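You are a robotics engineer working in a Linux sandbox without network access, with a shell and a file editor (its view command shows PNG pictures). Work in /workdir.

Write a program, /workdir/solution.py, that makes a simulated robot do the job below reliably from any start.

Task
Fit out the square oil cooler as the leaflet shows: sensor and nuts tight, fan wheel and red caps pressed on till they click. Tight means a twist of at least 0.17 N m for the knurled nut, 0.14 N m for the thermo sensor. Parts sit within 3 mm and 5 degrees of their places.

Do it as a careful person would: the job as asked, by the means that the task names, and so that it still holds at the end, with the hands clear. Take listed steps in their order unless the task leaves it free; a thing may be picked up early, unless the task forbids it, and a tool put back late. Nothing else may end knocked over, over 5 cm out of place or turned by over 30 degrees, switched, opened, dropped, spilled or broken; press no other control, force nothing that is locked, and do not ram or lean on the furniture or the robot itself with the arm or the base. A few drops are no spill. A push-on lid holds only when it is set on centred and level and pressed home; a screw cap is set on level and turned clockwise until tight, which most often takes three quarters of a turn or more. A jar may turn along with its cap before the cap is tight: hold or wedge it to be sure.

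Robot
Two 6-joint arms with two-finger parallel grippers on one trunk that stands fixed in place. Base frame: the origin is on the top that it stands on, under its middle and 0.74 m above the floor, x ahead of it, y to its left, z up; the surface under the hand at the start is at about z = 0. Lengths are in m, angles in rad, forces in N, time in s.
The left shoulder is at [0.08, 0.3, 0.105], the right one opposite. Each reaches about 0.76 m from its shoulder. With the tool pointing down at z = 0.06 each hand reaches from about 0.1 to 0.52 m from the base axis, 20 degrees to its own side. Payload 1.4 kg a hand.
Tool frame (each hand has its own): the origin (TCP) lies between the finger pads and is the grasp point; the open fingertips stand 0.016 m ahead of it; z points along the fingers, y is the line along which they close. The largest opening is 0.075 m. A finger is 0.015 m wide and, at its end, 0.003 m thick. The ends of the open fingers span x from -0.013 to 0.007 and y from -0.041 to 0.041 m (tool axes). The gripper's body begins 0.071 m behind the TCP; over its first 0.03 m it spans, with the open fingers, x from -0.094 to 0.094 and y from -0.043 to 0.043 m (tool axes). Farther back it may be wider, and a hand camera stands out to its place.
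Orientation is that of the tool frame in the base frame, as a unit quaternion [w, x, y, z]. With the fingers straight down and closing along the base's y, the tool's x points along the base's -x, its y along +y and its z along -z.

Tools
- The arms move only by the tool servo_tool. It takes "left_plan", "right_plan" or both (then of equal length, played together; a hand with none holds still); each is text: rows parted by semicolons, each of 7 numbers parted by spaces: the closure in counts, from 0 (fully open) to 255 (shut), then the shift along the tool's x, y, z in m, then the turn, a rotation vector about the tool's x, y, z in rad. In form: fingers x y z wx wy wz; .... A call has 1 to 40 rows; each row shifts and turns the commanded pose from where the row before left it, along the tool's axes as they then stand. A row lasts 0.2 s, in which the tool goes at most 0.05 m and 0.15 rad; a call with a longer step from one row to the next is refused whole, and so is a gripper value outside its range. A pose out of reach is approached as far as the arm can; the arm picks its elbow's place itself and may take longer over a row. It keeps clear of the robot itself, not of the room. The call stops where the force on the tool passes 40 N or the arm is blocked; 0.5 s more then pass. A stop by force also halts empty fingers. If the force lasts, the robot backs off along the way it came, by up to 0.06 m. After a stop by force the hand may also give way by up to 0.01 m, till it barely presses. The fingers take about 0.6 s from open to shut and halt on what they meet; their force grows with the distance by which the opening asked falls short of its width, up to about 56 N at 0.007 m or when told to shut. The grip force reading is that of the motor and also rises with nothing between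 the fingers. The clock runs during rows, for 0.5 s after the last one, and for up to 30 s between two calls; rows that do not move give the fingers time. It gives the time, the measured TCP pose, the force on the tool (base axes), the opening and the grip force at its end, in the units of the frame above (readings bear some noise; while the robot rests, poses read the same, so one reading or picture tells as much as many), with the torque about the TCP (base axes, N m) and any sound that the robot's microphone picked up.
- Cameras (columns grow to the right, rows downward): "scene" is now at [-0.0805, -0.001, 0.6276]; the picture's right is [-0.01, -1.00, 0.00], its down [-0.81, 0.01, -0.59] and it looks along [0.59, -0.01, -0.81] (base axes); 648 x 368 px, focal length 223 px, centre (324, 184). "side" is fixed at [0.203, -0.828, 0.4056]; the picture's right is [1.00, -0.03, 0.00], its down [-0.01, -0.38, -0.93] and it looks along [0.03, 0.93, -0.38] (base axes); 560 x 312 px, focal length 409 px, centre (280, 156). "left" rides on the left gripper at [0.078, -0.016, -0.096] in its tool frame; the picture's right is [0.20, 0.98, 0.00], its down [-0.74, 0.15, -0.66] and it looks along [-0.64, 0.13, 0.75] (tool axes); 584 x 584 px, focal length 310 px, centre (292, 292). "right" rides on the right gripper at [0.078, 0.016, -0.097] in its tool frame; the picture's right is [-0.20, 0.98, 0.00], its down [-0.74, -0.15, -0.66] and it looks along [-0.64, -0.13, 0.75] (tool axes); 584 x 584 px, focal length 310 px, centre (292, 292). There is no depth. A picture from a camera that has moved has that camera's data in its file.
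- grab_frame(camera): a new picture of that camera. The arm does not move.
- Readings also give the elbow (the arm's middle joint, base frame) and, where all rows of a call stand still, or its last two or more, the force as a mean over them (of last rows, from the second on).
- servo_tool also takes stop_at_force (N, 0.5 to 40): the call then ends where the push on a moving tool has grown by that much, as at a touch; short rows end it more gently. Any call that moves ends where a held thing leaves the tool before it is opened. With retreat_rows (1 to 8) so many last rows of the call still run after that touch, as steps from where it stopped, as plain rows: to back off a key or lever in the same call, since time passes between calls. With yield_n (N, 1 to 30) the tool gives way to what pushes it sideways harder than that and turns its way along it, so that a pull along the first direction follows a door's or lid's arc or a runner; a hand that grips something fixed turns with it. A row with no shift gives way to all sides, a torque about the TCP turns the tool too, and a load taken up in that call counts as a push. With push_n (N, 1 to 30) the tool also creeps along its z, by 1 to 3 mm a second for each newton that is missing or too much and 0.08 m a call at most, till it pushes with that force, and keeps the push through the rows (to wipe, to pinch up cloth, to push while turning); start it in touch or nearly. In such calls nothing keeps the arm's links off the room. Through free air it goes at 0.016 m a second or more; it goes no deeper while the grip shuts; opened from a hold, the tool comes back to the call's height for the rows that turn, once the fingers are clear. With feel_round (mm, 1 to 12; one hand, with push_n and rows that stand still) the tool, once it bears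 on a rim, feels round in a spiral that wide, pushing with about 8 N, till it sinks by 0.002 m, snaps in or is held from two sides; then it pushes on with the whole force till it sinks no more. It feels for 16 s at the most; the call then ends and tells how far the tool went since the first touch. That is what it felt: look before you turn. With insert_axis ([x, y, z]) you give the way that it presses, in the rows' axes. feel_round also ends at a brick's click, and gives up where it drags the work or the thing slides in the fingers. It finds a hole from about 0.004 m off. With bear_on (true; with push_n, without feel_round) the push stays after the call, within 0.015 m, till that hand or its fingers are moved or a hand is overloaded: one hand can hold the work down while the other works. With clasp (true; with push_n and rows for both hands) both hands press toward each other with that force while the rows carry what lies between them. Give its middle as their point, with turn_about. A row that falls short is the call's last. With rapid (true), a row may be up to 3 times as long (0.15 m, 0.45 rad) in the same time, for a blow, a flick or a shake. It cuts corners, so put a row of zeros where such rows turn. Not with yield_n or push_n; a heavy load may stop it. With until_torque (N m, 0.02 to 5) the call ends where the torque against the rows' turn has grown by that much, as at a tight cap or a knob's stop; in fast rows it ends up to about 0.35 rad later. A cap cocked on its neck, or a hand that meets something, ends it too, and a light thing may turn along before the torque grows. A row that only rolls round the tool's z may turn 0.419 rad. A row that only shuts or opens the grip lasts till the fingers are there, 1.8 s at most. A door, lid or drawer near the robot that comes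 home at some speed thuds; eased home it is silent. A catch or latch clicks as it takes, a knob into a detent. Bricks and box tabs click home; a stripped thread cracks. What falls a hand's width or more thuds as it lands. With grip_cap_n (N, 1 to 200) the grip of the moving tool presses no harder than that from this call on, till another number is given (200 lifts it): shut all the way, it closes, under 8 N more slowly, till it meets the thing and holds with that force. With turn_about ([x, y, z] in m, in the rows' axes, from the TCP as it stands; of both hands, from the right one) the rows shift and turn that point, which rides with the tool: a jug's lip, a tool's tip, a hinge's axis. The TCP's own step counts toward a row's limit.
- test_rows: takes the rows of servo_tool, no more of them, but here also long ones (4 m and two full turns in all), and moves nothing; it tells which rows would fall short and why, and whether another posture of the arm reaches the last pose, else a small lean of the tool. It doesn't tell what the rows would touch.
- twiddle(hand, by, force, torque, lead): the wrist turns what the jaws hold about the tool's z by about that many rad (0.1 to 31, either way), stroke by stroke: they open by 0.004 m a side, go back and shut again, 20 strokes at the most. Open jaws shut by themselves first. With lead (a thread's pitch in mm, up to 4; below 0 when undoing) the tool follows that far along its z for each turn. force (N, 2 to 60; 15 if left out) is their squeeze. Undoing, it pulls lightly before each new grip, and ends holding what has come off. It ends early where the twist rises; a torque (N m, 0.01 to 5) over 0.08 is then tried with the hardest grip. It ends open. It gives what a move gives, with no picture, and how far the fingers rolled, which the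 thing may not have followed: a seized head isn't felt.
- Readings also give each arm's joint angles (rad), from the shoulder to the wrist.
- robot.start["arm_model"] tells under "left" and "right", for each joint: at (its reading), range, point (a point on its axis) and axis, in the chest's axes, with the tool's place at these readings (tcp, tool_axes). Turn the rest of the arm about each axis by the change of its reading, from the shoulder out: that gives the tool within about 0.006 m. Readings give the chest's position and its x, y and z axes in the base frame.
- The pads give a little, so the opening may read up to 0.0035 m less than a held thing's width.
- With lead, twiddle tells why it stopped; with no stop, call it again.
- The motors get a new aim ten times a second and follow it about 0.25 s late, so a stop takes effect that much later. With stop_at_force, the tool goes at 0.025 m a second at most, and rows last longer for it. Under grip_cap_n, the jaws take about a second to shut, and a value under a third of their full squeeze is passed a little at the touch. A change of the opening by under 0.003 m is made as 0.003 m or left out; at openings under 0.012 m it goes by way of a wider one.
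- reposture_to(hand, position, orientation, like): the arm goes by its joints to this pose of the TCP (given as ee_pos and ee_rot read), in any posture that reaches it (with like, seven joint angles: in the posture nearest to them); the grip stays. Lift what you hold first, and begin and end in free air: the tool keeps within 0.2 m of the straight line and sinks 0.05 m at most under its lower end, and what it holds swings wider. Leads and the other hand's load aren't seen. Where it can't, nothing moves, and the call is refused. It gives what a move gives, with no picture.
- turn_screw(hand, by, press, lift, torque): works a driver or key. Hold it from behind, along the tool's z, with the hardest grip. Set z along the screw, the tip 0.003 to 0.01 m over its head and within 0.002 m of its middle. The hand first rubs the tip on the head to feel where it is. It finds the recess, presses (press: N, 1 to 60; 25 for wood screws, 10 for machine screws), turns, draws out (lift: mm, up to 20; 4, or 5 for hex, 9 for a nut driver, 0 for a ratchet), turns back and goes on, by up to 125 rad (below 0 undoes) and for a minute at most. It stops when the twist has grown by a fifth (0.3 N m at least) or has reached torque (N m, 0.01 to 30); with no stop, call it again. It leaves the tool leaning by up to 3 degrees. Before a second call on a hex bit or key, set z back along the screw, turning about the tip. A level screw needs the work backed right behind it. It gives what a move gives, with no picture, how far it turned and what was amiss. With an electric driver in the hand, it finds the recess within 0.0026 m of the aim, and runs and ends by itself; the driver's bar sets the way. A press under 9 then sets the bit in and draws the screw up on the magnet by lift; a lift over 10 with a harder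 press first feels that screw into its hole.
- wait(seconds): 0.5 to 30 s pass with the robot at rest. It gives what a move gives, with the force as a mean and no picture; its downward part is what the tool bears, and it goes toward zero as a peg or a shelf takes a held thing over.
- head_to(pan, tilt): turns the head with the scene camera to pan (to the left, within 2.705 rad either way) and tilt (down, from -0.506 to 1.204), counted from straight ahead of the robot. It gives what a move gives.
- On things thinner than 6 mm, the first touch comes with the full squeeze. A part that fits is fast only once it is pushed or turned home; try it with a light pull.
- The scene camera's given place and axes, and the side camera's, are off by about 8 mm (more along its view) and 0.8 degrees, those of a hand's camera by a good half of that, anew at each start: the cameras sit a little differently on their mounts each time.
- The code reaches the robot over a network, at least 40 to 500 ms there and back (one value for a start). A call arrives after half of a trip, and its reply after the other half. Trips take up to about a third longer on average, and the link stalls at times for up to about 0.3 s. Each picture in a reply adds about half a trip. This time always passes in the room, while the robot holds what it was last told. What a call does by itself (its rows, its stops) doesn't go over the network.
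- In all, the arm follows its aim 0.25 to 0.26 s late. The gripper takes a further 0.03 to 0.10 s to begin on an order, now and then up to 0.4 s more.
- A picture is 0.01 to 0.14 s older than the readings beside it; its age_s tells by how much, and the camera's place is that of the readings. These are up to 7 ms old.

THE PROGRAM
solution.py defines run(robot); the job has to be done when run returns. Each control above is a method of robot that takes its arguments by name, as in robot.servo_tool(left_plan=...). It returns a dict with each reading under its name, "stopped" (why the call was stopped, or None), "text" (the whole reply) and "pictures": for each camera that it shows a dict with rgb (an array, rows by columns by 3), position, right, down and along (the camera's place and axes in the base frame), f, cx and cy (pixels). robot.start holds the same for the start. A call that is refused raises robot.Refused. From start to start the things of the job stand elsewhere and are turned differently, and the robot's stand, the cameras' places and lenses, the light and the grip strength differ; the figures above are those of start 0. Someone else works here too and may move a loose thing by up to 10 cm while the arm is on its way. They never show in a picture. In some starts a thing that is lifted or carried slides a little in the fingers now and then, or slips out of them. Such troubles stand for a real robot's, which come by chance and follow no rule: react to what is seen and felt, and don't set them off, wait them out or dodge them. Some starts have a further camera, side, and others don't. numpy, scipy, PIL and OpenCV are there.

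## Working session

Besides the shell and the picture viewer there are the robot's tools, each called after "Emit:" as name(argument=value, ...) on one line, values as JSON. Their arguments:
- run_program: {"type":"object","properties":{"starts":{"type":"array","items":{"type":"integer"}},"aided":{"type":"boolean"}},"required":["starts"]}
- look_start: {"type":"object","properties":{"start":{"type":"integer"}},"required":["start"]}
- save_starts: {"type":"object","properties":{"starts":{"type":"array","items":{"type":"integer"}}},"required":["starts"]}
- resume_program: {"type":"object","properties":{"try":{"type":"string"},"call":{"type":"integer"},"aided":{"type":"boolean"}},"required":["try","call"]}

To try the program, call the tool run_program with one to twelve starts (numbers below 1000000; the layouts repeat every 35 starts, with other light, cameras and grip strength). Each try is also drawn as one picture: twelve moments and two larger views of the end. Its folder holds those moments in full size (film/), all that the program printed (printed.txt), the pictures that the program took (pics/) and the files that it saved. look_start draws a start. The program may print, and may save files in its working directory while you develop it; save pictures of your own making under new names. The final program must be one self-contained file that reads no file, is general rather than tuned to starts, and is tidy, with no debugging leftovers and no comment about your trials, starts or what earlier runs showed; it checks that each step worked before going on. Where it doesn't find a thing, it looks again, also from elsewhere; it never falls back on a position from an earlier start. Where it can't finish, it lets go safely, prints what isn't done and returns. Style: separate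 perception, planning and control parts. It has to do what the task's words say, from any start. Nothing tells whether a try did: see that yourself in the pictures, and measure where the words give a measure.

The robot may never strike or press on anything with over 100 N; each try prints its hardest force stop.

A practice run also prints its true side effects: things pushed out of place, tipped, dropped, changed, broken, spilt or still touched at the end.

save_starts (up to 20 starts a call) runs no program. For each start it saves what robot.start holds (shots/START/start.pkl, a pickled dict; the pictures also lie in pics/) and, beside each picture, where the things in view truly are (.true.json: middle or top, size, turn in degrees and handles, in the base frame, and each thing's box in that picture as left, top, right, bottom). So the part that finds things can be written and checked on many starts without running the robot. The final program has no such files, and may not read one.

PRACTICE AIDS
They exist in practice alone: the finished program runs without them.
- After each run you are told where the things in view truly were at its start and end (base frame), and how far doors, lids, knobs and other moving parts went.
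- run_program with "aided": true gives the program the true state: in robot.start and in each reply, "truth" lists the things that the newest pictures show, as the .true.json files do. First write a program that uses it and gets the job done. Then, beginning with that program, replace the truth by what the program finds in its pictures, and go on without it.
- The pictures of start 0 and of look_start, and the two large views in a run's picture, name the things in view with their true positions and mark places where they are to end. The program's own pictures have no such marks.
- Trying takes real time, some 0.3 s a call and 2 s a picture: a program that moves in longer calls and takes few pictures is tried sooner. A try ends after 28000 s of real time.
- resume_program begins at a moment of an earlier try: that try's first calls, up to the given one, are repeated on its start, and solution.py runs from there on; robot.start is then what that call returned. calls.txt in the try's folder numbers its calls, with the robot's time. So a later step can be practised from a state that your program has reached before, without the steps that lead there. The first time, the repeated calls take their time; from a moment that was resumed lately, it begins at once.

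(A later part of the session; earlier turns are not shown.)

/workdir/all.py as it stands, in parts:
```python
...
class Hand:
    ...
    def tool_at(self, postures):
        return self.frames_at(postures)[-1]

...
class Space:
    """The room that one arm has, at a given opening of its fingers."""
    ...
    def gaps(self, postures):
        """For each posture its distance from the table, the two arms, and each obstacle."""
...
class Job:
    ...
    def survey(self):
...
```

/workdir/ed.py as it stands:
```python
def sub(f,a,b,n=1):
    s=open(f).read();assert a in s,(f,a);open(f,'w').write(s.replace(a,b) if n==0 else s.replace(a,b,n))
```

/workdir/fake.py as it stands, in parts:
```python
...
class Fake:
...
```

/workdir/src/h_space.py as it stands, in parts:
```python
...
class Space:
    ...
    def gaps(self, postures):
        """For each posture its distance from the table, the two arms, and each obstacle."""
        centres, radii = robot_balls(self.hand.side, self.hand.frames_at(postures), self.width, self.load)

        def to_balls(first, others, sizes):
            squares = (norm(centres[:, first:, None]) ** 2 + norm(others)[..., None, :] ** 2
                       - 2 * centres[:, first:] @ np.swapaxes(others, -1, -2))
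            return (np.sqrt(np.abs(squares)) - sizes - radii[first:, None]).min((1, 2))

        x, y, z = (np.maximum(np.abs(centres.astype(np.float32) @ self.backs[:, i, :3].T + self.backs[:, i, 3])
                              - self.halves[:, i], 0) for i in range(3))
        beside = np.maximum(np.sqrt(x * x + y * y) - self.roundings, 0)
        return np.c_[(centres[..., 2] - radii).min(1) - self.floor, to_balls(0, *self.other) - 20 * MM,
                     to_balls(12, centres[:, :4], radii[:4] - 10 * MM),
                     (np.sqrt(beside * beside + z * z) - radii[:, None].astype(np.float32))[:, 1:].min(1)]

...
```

```bash
cd /workdir && cat dev2.py dev3.py fake.py solution.py lg.sh lib.py ed.py lay.py mont.py
```

```text
"""development harness: logging robot wrapper, truth seeding"""
import sys,pickle,re,os,time,json,glob
sys.path.insert(0,'/workdir')
import lib
from lib import *
NAMES={'square oil cooler':COOLER,**{k.name:k for k in PARTS+CLUTTER}}
class Log:
    def __init__(s,robot):
        s.robot=robot;s.start=robot.start;s.f=open('out.txt','w');s.n=0;s.views=[];s.scene=None;s.truth=robot.start.get('truth');s.t0=time.time();s.arms={};s.last=robot.start
    def say(s,*a): print(*a,file=s.f,flush=True)
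    def __getattr__(s,name):
        def call(**k):
            r=getattr(s.robot,name)(**k);s.n+=1
            if r.get('truth'): s.truth=r['truth']
            if name=='grab_frame': s.say(f'#{s.n} pic {k["camera"]} view',len(s.views));s.pic=r['pictures'][k['camera']];s.reply={a:b for a,b in {**getattr(s,'last'),**r}.items() if a not in('pictures','truth')};return r
            s.last=r;h=k.get('hand') or ('right' if 'right_plan' in k else 'left')
            known=('time','left_','right_','chest','head','left joints','right joints','stops so')
            extra=[l for l in r['text'].split('\n') if not l.startswith(known)]
            o={a:(round(b,3) if isinstance(b,float) else b) for a,b in k.items() if not a.endswith('plan') and a!='hand'}
            s.say(f'#{s.n} t{r["time"]:.0f}',h[0],name[:5],k.get(h+'_plan','').count(';')+1,o or '','p',np.round(np.array(r[h+'_ee_pos'])*1e3,1),'F',r[h+'_wrist_force'],r[h+'_ft_torque'],'w',round(r[h+'_width']*1e3,1),r[h+'_grip_force'],extra or '')
            return r
        return call
    def save(s): pickle.dump(s.start,open('start.pkl','wb'));pickle.dump(s.views,open('views.pkl','wb'));print('calls',s.n,'views',len(s.views),'real s',round(time.time()-s.t0))
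def fmt(T):
    return '(%.1f %.1f %.1f | tilt %.1f %.1f yaw %.1f)'%(*T[:3,3]/MM,T[0,2]/DEG,T[1,2]/DEG,yaw_of(T)/DEG)
def true_of(log,thing,place=None):
    place=thing.place if place is None else place
    c=[t for t in log.truth or [] if NAMES.get(t['name']) is thing.kind]
    if not c: return None
    return min(c,key=lambda t:norm(np.array(t['centre'])-place))
def tfmt(t): return t and 'true %s z%s tilt %s yaw %s'%(np.array(t['centre'][:2])*1e3,np.array(t['foot_top_z'])*1e3,t['tilt'],t['yaw'])
def hook(log,M=lib):
    if not hasattr(M,'_orig'): M._orig=(M.Scene.look,M.View.match,M.View.locate)
    look,match,locate=M._orig
    def look2(self,name):
        v=look(self,name)
        v.rec=dict(reply=log.reply,n=log.n,name=name,pic=log.pic,cam=v.camera.frame(),fits=[],truth=log.truth,hands={h:(H.posture,H.width,H.frame()) for h,H in self.hands.items()},things=[(t.kind.name,t.frame()) for t in self.things if t.known]);log.views.append(v.rec);return v
    def match2(self,thing,*a,**k):
        g=thing.frame(self.camera);d=thing.doubt(self.camera);f=match(self,thing,*a,**k);self.last=f
        if hasattr(self,'rec'): self.rec['fits'].append(dict(kind=thing.kind.name,guess=g,cov=d,frame=f.frame,support=f.support,share=f.share,held=isinstance(thing.parent,M.Hand),tool=inverse(self.camera.local),others=[(t.kind.name,t.frame(self.camera)) for t in self.scene.things if t.known and t is not thing]))
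        return f
    def locate2(self,thing,*a,**k):
        self.last=None;g=thing.frame(self.camera);ok=locate(self,thing,*a,**k);f=self.last
        if f is not None and f.share>0: log.say('    %s %s sup %.2f share %.2f sur %.1f d%s'%(thing.kind.name,'ok' if ok else 'NO',f.support,f.share,f.surprise,np.round(to_twist(inverse(g)@thing.frame(self.camera))[:3]/MM,1)),fmt(thing.frame()),tfmt(true_of(log,thing)) or '')
        if hasattr(self,'rec'): self.rec['cam']=self.camera.frame()
        return ok
    M.Scene.look,M.View.match,M.View.locate=look2,match2,locate2
def start_no(): return int(re.search(r'start(\d+)',os.getcwd()).group(1))
YL=dict(enumerate(np.array([55,55,65,75,55,65,60,75,65,75,65,65,65,70,55,65,55,65,55,75,55,55,60,65,55,65,95,70,75,75,75,60,60,65,65])/100))
def seed(scene,s):
    T={}
    for f in glob.glob(f'/workdir/shots/{s%35}/pics/*.true.json'):
        for t in json.load(open(f))['things']: T[(t['name'],tuple(t['centre']))]=t
    for t in T.values():
        k=NAMES.get(t['name'])
        if k: [x for x in scene.all(k) if not x.known][0].put(scene.base,upright(*t['centre'][:2],0,(t['yaw']+13*(k is WHEEL))*DEG),flat_spread(1*MM,1*DEG if k.folds else 1e-4))
    y=YL.get(s%35,.55)
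    scene.all(BENCH)[0].put(scene.base,upright(-.05*(s%35 in(14,27)),y),flat_spread(0,0))
    for l,(x,dy) in zip(scene.all(LEAFLET),json.load(open('/workdir/leaf.json'))[str(s%35)]): l.put(scene.base,upright(x,y+dy),flat_spread(0,0))
def begin(robot,seeded=True):
    log=Log(robot);hook(log);scene=Scene(log);arms={h:Arm(log,scene,h) for h in BASES}
    if seeded: seed(scene,start_no())
    for h,H in scene.hands.items(): log.say('calib',h,scene.calibrate(H,Picture(robot.start['pictures'][h])))
    return log,scene,arms
"""runs the program (src/*.py) with logging"""
from dev2 import *
import builtins
def logged(robot,M=lib,patch=None):
    log=Log(robot);log.Refused=robot.Refused;hook(log,M)
    def wrap_(cls,name,desc):
        f=getattr(cls,name)
        def g(self,*a,**k):
            log.say(name.upper(),desc(self,*a,**k));return f(self,*a,**k)
        setattr(cls,name,g)
    J=M.Job
    wrap_(J,'take',lambda s,t,seat:t.kind.name+' '+fmt(t.frame())+' real %d cpu %d'%(time.time()-log.t0,time.process_time()))
    wrap_(J,'search',lambda s,ts,*a:[t.kind.name for t in ts if not t.known][:3])
    wrap_(J,'release',lambda s,arm,seat:fmt(seat.offset(arm.load)))
    pl=M.MovePlanner.plan
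    def plan(self,*a,**k):
        t=time.process_time();m=pl(self,*a,**k);log.say('PLAN',m.hand.side,'score %.2f lean %.0f'%(m.score,180-tilt_of(m.grip)/DEG),'seat' if m.seat.entry else 'RELAY',np.round(m.seat.place*1e3),'cpu %.1f'%(time.process_time()-t));return m
    M.MovePlanner.plan=plan
    ps=M.plan_swing
    def ps2(*a):
        w=ps(*a);log.say('SWING',w.hand.side,'lean %.0f arc %.0f'%(w.lean/DEG,(w.first-w.last)/DEG));return w
    M.plan_swing=ps2
    gl=M.Arm.glide
    def glide(self,*a,**k):
        r=gl(self,*a,**k);log.say('   lag',np.round(self.lag()*1e3,1));return r
    M.Arm.glide=glide
    ds=M.Finder.discover
    def discover(self,*a,**k):
        b=set(self.scene.known());r=ds(self,*a,**k)
        for t in self.scene.known():
            if t not in b: log.say('    FOUND',t.kind.name,fmt(t.frame()),tfmt(true_of(log,t)))
        return r
    M.Finder.discover=discover
    def pr(*a): log.say('PRINT',*a);builtins.print(*a)
    M.print=pr
    if patch: patch(M,log)
    try: M.run(log)
    finally: log.save()
"""dry run: ideal kinematics, start pictures only"""
import sys,os,pickle;sys.path.insert(0,'/workdir')
from lib import *
class Fake:
    class Refused(Exception): pass
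    def __init__(s,n):
        s.start=pickle.load(open(f'/workdir/shots/{n}/start.pkl','rb'));s.r=dict(s.start,stopped=None,text='')
        s.T={h:pose(s.r[h+'_ee_pos'],Rotation.from_quat(np.roll(s.r[h+'_ee_rot'],-1)).as_matrix()) for h in BASES}
    def servo_tool(s,**k):
        for h in BASES:
            for row in filter(None,k.get(h+'_plan','').split(';')):
                v=np.array(row.split(),float);p=3 if k.get('rapid') else 1;assert norm(v[1:4])<.05*p and norm(v[4:])<.15*p
                s.T[h]=s.T[h]@from_twist(v[1:]);s.r['time']+=.2;s.r[h+'_width']=max(.075*(1-v[0]/255),getattr(s,'w',0))
            s.r[h+'_ee_pos']=list(s.T[h][:3,3]);s.r[h+'_ee_rot']=np.roll(Rotation.from_matrix(s.T[h][:3,:3]).as_quat(),1)
        s.r['time']+=.8;return dict(s.r)
    def grab_frame(s,camera): return dict(s.r)
    def head_to(s,**k): return dict(s.r)
if __name__=='__main__':
    import solution;os.makedirs('/tmp/x_start0',exist_ok=True);os.chdir('/tmp/x_start0');solution.run(Fake(0))
import sys; sys.path.insert(0,'/workdir')
import dev3
def patch(M,log):
    M.Job.fit=lambda *a:None;M.Job.finish=lambda s:None;M.leaflet_seats=lambda sc:print('unknown',[t.kind.name for t in sc.things if not t.known]) or []
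def run(robot): dev3.logged(robot,patch=patch)
#!/bin/bash
# lg.sh run from to  : compact log
sed -n "/$2/,/${3:-ZZZZ}/p" runs/$1/out.txt | grep -vE "pic (left|right)" | sed -E 's/ seat \([0-9]{3}.*//; s/; the commanded.*//; s/ +/ /g; s/ servo//; s/, /,/g; s/\[ /[/g' | cut -c1-${W:-200}
import glob,pickle,sys,os
exec(compile(''.join(open(f).read() for f in sorted(glob.glob('/workdir/src/*.py'))),'/workdir/all.py','exec'))
open('/workdir/all.py','w').write(''.join(open(f).read() for f in sorted(glob.glob('/workdir/src/*.py'))))
from mont import mont
np.set_printoptions(precision=2,suppress=True,linewidth=190)
def draw(pic,items,scale=2,gamma=.75,crop=None):
    im=((pic.rgb[...,::-1]/255.)**gamma*255).astype('u1')
    im=cv2.resize(im,None,fx=scale,fy=scale,interpolation=cv2.INTER_CUBIC)
    for k,it in enumerate(items):
        o=Outline(pic,*it)
        for p in o.pixels: cv2.circle(im,tuple(int(v) for v in np.round(((p+.5)*scale-.5)*8)),7,[(0,255,0),(255,0,255),(255,255,0),(0,0,255)][k%4],-1,cv2.LINE_AA,3)
    if crop is not None:
        x,y,r=[int(v*scale) for v in crop];im=np.pad(im,((r,r),(r,r),(0,0)))[max(y,0):y+2*r,max(x,0):x+2*r]
    return im
def fit_dims(make,d,views,free,widths=(2.5,1.5,1.0,.8,.8),sig=3.,verbose=True):
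    """views: dicts with pic, guess, cov, covers, (twist); make(d,view)->solids ; d in mm"""
    d=dict(d);d0=dict(d)
    for w in widths:
        H=np.eye(len(free))/sig**2;g=np.array([d0[k]-d[k] for k in free])/sig**2
        for v in views:
            S=make(d,v)
            f=settle_outline(v['pic'],S,v['guess'],v['cov'],v['covers'],v.get('twist',np.zeros(6)),(w,));v['fit']=f
            tw=v['twist']=to_twist(inverse(v['guess'])@f.frame)
            o=Outline(v['pic'],S,f.frame,v['covers'])
            if len(o)<8: continue
            off,wt=o.edges(int(2.5*w+2));b=wt*np.exp(-.5*(off/w)**2);tot=b.sum(1);want=(b*off).sum(1)/(tot+1e-9);tr=tot/(tot+.25)
            v['res']=(o.stroke,b.max(1),want)
            tr=tr/(.3*w*w*(1+np.bincount(o.stroke,tr)[o.stroke]/8))
            eye=inverse(f.frame)[:3,3];Jd=[]
            for k in free:
                for eps in(1e-3,-1e-3):
                    P=np.vstack([s[0] for so in make({**d,k:d[k]+eps},v) for s in so.strokes(eye)])
                    if len(P)==len(o.shown):break
                Jd.append(((v['pic'].project(apply(f.frame,P[o.shown]))-o.pixels)*o.inward).sum(1)/eps)
            Jd=np.array(Jd).T;Jp=o.slope;K=np.linalg.inv(v['cov'])
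            A=(Jp.T*tr)@Jp+K;B=(Jp.T*tr)@Jd;gp=(Jp.T*tr)@want-K@tw
            H+=(Jd.T*tr)@Jd-B.T@np.linalg.solve(A,B);g+=(Jd.T*tr)@want-B.T@np.linalg.solve(A,gp)
        for k,s in zip(free,np.linalg.solve(H,g)): d[k]+=s
        if verbose: print(w,'support',round(np.mean([v['fit'].support for v in views]),3))
    print(', '.join(f'{k}={d[k]:.2f}' for k in free));print(np.sqrt(np.diag(np.linalg.inv(H))))
    st,b,wn=[np.concatenate([v['res'][i] for v in views if 'res' in v]) for i in range(3)]
    print(' '.join(f'{i}:{b[st==i].mean():.2f}/{(b*wn)[st==i].sum()/(b[st==i].sum()+1e-9):.1f}' for i in np.unique(st)))
    return d
def V(*a): return np.array(a,float)*MM

def joint_twists(side, angles):
    return np.array([adjoint(frame)[:, 3 + axis] for frame, axis in zip(link_frames(side, angles), AXES)]).T
def sub(f,a,b,n=1):
    s=open(f).read();assert a in s,(f,a);open(f,'w').write(s.replace(a,b) if n==0 else s.replace(a,b,n))
import json,pickle,glob,numpy as np
def truth(s):
    out={}
    for f in glob.glob(f'shots/{s}/pics/*.true.json'):
        for t in json.load(open(f))['things']:
            out[(t['name'],tuple(t['centre']))]=t
    return list(out.values())
if __name__=='__main__':
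    import collections
    A=collections.defaultdict(list)
    for s in range(40):
        T=truth(s); d=pickle.load(open(f'shots/{s}/start.pkl','rb'))
        c=[t for t in T if 'cooler' in t['name']][0]
        g=lambda n:[t for t in T if n in t['name']]
        print(s,len(T),c['centre'][:2],c['yaw'],c['size'],'sh',[(t['centre'][:2],t['yaw']) for t in g('shroud')],'wh',[t['centre'][:2] for t in g('wheel')],'gd',[t['centre'][:2] for t in g('guard')],[ (k[0:2],p['f']) for k,p in d['pictures'].items()][:3],c['foot_top_z'])
        for t in T: A[t['name']].append(t['centre']+t['size']+[t['tilt']])
    for k,v in A.items():
        v=np.array(v);print(k,len(v),v.min(0),v.max(0))
import sys,cv2,numpy as np
def mont(files,cols=3,scale=1.0,rot=False,crop=None,out='v/a.png',label=True):
    ims=[]
    for f in files:
        im=cv2.imread(f) if isinstance(f,str) else f
        if crop: im=im[crop[1]:crop[3],crop[0]:crop[2]]
        if rot: im=im[::-1,::-1]
        im=cv2.resize(np.ascontiguousarray(im),None,fx=scale,fy=scale,interpolation=cv2.INTER_CUBIC if scale>=1 else cv2.INTER_AREA)
        if label and isinstance(f,str): cv2.putText(im,f.split('/')[-1][:-4],(2,12),0,.45,(0,255,255),1)
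        ims.append(im)
    h=max(i.shape[0] for i in ims);w=max(i.shape[1] for i in ims)
    ims=[np.pad(i,((0,h-i.shape[0]),(0,w-i.shape[1]),(0,0))) for i in ims]
    cols=min(cols,len(ims))
    while len(ims)%cols: ims.append(np.zeros_like(ims[0]))
    cv2.imwrite(out,np.vstack([np.hstack(ims[i:i+cols]) for i in range(0,len(ims),cols)]))
if __name__=='__main__':
    import argparse
    p=argparse.ArgumentParser();p.add_argument('f',nargs='+');p.add_argument('-c',type=int,default=3);p.add_argument('-s',type=float,default=1);p.add_argument('-r',action='store_true');p.add_argument('-k');p.add_argument('-o',default='v/a.png')
    a=p.parse_args();mont(a.f,a.c,a.s,a.r,[int(v) for v in a.k.split(',')] if a.k else None,a.o)
```

```bash
cd /workdir && python mont.py start0/pics/000_scene.png start0/pics/000_side.png start0/pics/000_left.png start0/pics/000_right.png -c 2 && (time python fake.py) 2>&1 | tail -20; cat /tmp/x_start0/out.txt | cut -c1-220
```

```text
Giving up: no free way for the arm.
Not done: everything.
calls 2 views 0 real s 1

real	0m1.596s
user	0m2.450s
sys	0m0.147s
#1 t2 l servo 5  p [371.  295.6 232.7] F [-0.5, 1.4, 0.0] [-0.02, -0.04, 0.01] w 75.0 0.0 ['']
#2 t4 r servo 5  p [ 366.9 -295.8  234.6] F [-0.7, -0.1, 0.9] [0.02, 0.02, -0.02] w 75.0 0.1 ['']
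SEARCH ['oil cooler', 'fan shroud', 'fan guard']
PRINT Giving up: no free way for the arm.
PRINT Not done: everything.
```

View /workdir/v/a.png

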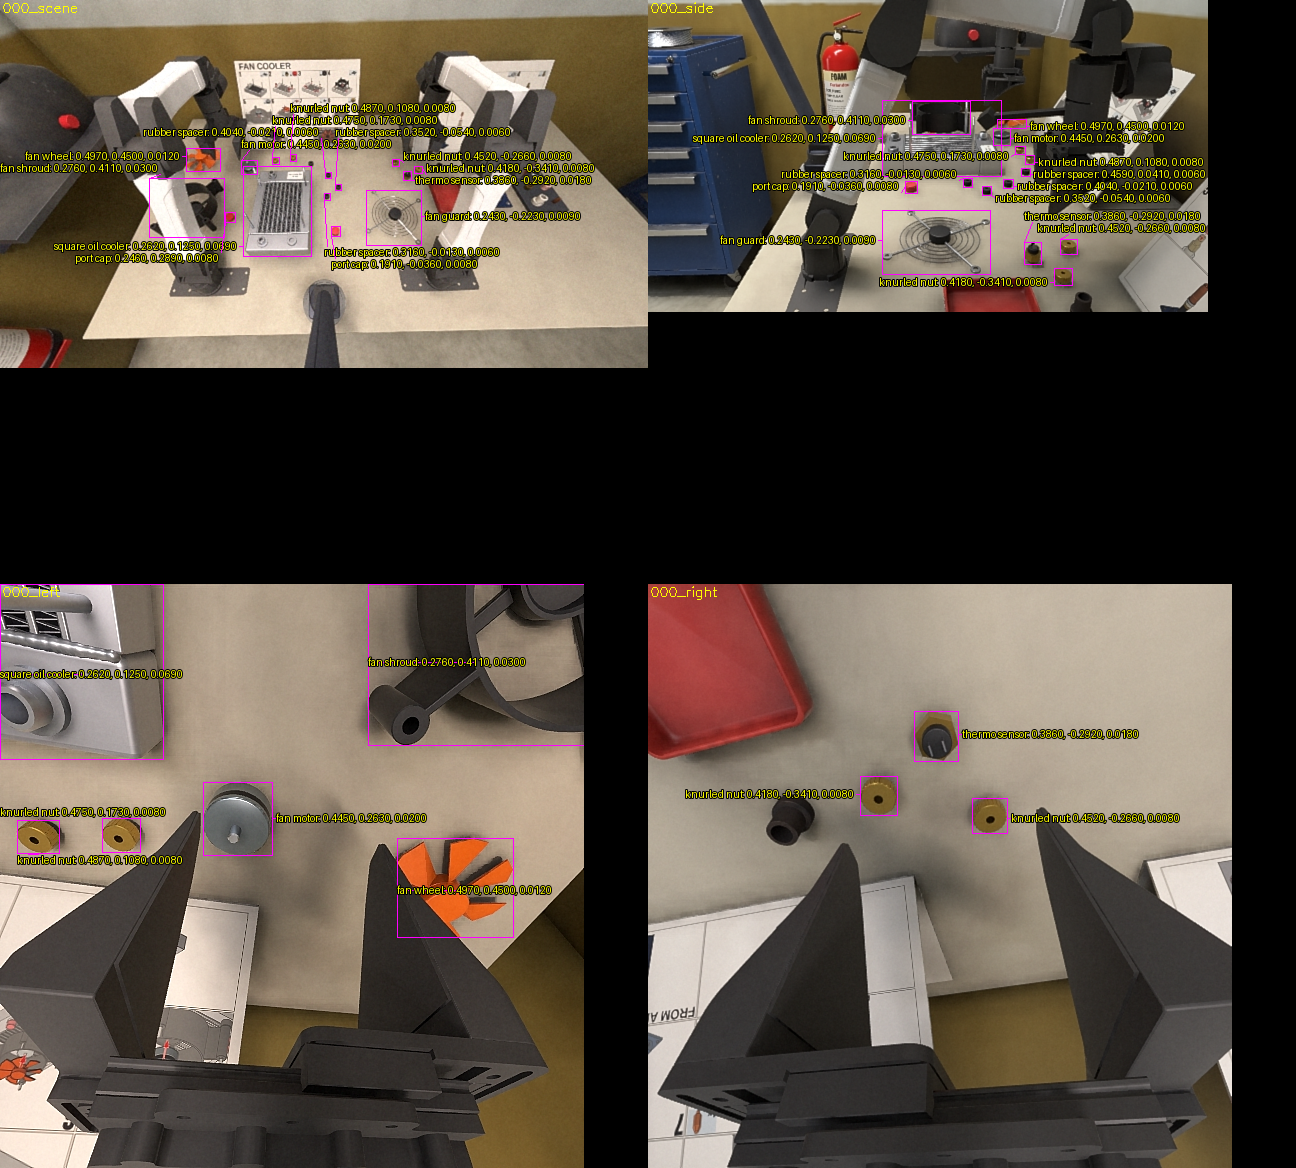

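```bash
cd /workdir && cat > t2.py <<'E'
from fake import *
import traceback
r=Fake(0);job=Job(r)
try: job.survey()
except Setback: traceback.print_exc()
for side in BASES:
    h=job.scene.hands[side];sp=Space(job.scene,h)
    print(side,h.posture)
    g=sp.gaps(np.linspace(h.posture,PARKED,6));print(np.round(g[:,:14]*1e3))
    print(h.tool_at(PARKED))
E
python t2.py
```

```text
left [-0.01  0.08 -0.27  1.41 -0.01 -0.01]
[[ 47. 460. 109. 238. 234. 199.  52. 177. 511. 499. 242. 286. 726. 248.]
 [ 47. 457. 108. 235. 229. 191.  52. 177. 511. 500. 241. 314. 730. 268.]
 [ 47. 455. 106. 232. 226. 185.  51. 176. 511. 499. 240. 340. 733. 288.]
 [ 46. 453. 105. 229. 225. 182.  49. 174. 510. 499. 239. 363. 736. 306.]
 [ 44. 453. 104. 226. 223. 182.  46. 171. 510. 497. 238. 386. 738. 323.]
 [ 41. 453. 100. 223. 221. 182.  41. 166. 510. 495. 238. 409. 740. 339.]]
[[-0.81  0.    0.58  0.28]
 [ 0.    1.    0.    0.3 ]
 [-0.58  0.   -0.81  0.28]
 [ 0.    0.    0.    1.  ]]
right [ 0.01  0.08 -0.28  1.44  0.01  0.01]
[[ 47. 460. 105. 239. 234. 200. 511. 499.  52. 177. 834. 289. 167. 278.]
 [ 47. 457. 105. 236. 229. 191. 511. 500.  52. 177. 835. 316. 173. 296.]
 [ 47. 455. 104. 232. 226. 185. 511. 499.  51. 176. 836. 343. 179. 314.]
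 [ 46. 453. 103. 229. 225. 182. 510. 499.  49. 174. 837. 366. 184. 330.]
 [ 44. 453. 103. 226. 223. 182. 510. 497.  46. 171. 837. 388. 189. 346.]
 [ 41. 453. 100. 223. 221. 182. 510. 495.  41. 166. 838. 410. 192. 360.]]
[[-0.81  0.    0.58  0.28]
 [ 0.    1.    0.   -0.3 ]
 [-0.58  0.   -0.81  0.28]
 [ 0.    0.    0.    1.  ]]Traceback (most recent call last):
  File "/workdir/t2.py", line 4, in <module>
    try: job.survey()
         ~~~~~~~~~~^^
  File "/workdir/all.py", line 1680, in survey
    self.search([thing for thing in scene.things if thing.kind in PARTS], 10)
    ~~~~~~~~~~~^^^^^^^^^^^^^^^^^^^^^^^^^^^^^^^^^^^^^^^^^^^^^^^^^^^^^^^^^^^^^^
  File "/workdir/all.py", line 1691, in search
    self.use(hand).travel(posture)
    ~~~~~~~~^^^^^^
  File "/workdir/all.py", line 1663, in use
    arm.travel(PARKED)
    ~~~~~~~~~~^^^^^^^^
  File "/workdir/all.py", line 1609, in travel
    way = Space(self.scene, self.hand, width).route(self.hand.posture, goal)
  File "/workdir/all.py", line 1275, in route
    raise Setback("no free way for the arm")
lib.Setback: no free way for the arm
```

```bash
cd /workdir && python - <<'E'
from ed import sub
sub('src/h_space.py','np.c_[(centres[..., 2] - radii).min(1) - self.floor,','np.c_[(centres[..., 2] - radii)[:, 4:].min(1) - self.floor,')
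E
(time python fake.py) 2>&1 | tail -20; cat /tmp/x_start0/out.txt | cut -c1-220 | head -40
```

```text
Giving up: the oil cooler is not to be found.
Not done: everything.
calls 30 views 10 real s 20

real	0m20.862s
user	0m35.730s
sys	0m0.482s
#1 t2 l servo 5  p [371.  295.6 232.7] F [-0.5, 1.4, 0.0] [-0.02, -0.04, 0.01] w 75.0 0.0 ['']
#2 t4 r servo 5  p [ 366.9 -295.8  234.6] F [-0.7, -0.1, 0.9] [0.02, 0.02, -0.02] w 75.0 0.1 ['']
SEARCH ['oil cooler', 'fan shroud', 'fan guard']
#3 t5 l servo 5  p [283.9 302.  276.5] F [-0.5, 1.4, 0.0] [-0.02, -0.04, 0.01] w 75.0 0.0 ['']
#4 t9 r servo 12  p [166.1 -94.1 176.5] F [-0.7, -0.1, 0.9] [0.02, 0.02, -0.02] w 75.0 0.1 ['']
#5 pic right view 0
    FOUND burnt insulator (157.9 -235.6 -0.0 | tilt 0.0 -0.0 yaw -0.8) None
    FOUND thermo sensor (165.3 -118.0 0.0 | tilt 0.0 -0.0 yaw 18.6) None
    FOUND knurled nut (180.0 -176.3 0.0 | tilt 0.0 -0.0 yaw -1.5) None
#6 t11 r servo 10  p [ 282.7 -302.   282.1] F [-0.7, -0.1, 0.9] [0.02, 0.02, -0.02] w 75.0 0.1 ['']
#7 t14 l servo 11  p [228.6 102.3 169.6] F [-0.5, 1.4, 0.0] [-0.02, -0.04, 0.01] w 75.0 0.0 ['']
#8 pic left view 1
    FOUND knurled nut (396.2 -8.1 0.0 | tilt 0.0 0.0 yaw -0.9) None
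    FOUND knurled nut (356.2 38.2 0.0 | tilt 0.0 0.0 yaw 1.5) None
#9 t18 l servo 12  p [356.2 297.5 213.6] F [-0.5, 1.4, 0.0] [-0.02, -0.04, 0.01] w 75.0 0.0 ['']
#10 pic left view 2
    bench NO sup 0.13 share 0.19 sur 6.7 d[0. 0. 0.] (1.7 565.6 -0.0 | tilt -0.0 -0.0 yaw 0.1) 
#11 t20 l servo 9  p [281.9 297.6 282.3] F [-0.5, 1.4, 0.0] [-0.02, -0.04, 0.01] w 75.0 0.0 ['']
#12 t25 r servo 22  p [ 304.4 -316.9  211.2] F [-0.7, -0.1, 0.9] [0.02, 0.02, -0.02] w 75.0 0.1 ['']
#13 pic right view 3
    knurled nut NO sup 0.09 share 0.33 sur 0.8 d[0. 0. 0.] (180.0 -176.3 0.0 | tilt 0.0 -0.0 yaw -1.5) 
#14 t30 r servo 18  p [ 405.8 -112.   219.7] F [-0.7, -0.1, 0.9] [0.02, 0.02, -0.02] w 75.0 0.1 ['']
#15 pic right view 4
    knurled nut NO sup 0.24 share 1.00 sur 4.6 d[ 0. -0.  0.] (396.2 -8.1 0.0 | tilt 0.0 0.0 yaw -0.9) 
    knurled nut NO sup 0.01 share 1.00 sur 0.2 d[-0.  0.  0.] (356.2 38.2 0.0 | tilt 0.0 0.0 yaw 1.5) 
#16 t33 r servo 10  p [ 278.8 -303.7  278.1] F [-0.7, -0.1, 0.9] [0.02, 0.02, -0.02] w 75.0 0.1 ['']
#17 t36 l servo 13  p [312.6 270.2 216.1] F [-0.5, 1.4, 0.0] [-0.02, -0.04, 0.01] w 75.0 0.0 ['']
#18 pic left view 5
#19 t39 l servo 13  p [284.7 300.4 284.2] F [-0.5, 1.4, 0.0] [-0.02, -0.04, 0.01] w 75.0 0.0 ['']
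#20 t44 r servo 17  p [158.6 -88.5 236. ] F [-0.7, -0.1, 0.9] [0.02, 0.02, -0.02] w 75.0 0.1 ['']
#21 pic right view 6
    bench NO sup 0.22 share 0.23 sur 5.1 d[0. 0. 0.] (1.7 565.6 -0.0 | tilt -0.0 -0.0 yaw 0.1) 
    thermo sensor NO sup 0.00 share 1.00 sur 0.2 d[0. 0. 0.] (165.3 -118.0 0.0 | tilt 0.0 -0.0 yaw 18.6) 
#22 t48 r servo 17  p [ 280.3 -304.   283.9] F [-0.7, -0.1, 0.9] [0.02, 0.02, -0.02] w 75.0 0.1 ['']
#23 t51 l servo 11  p [458.2 399.2 232.4] F [-0.5, 1.4, 0.0] [-0.02, -0.04, 0.01] w 75.0 0.0 ['']
#24 pic left view 7
#25 t54 l servo 10  p [277.8 299.4 275.6] F [-0.5, 1.4, 0.0] [-0.02, -0.04, 0.01] w 75.0 0.0 ['']
#26 t59 r servo 25  p [125.4 -25.6 220.4] F [-0.7, -0.1, 0.9] [0.02, 0.02, -0.02] w 75.0 0.1 ['']
#27 pic right view 8
    FOUND knurled nut (121.0 -16.5 0.0 | tilt -0.0 -0.0 yaw 0.2) None
```

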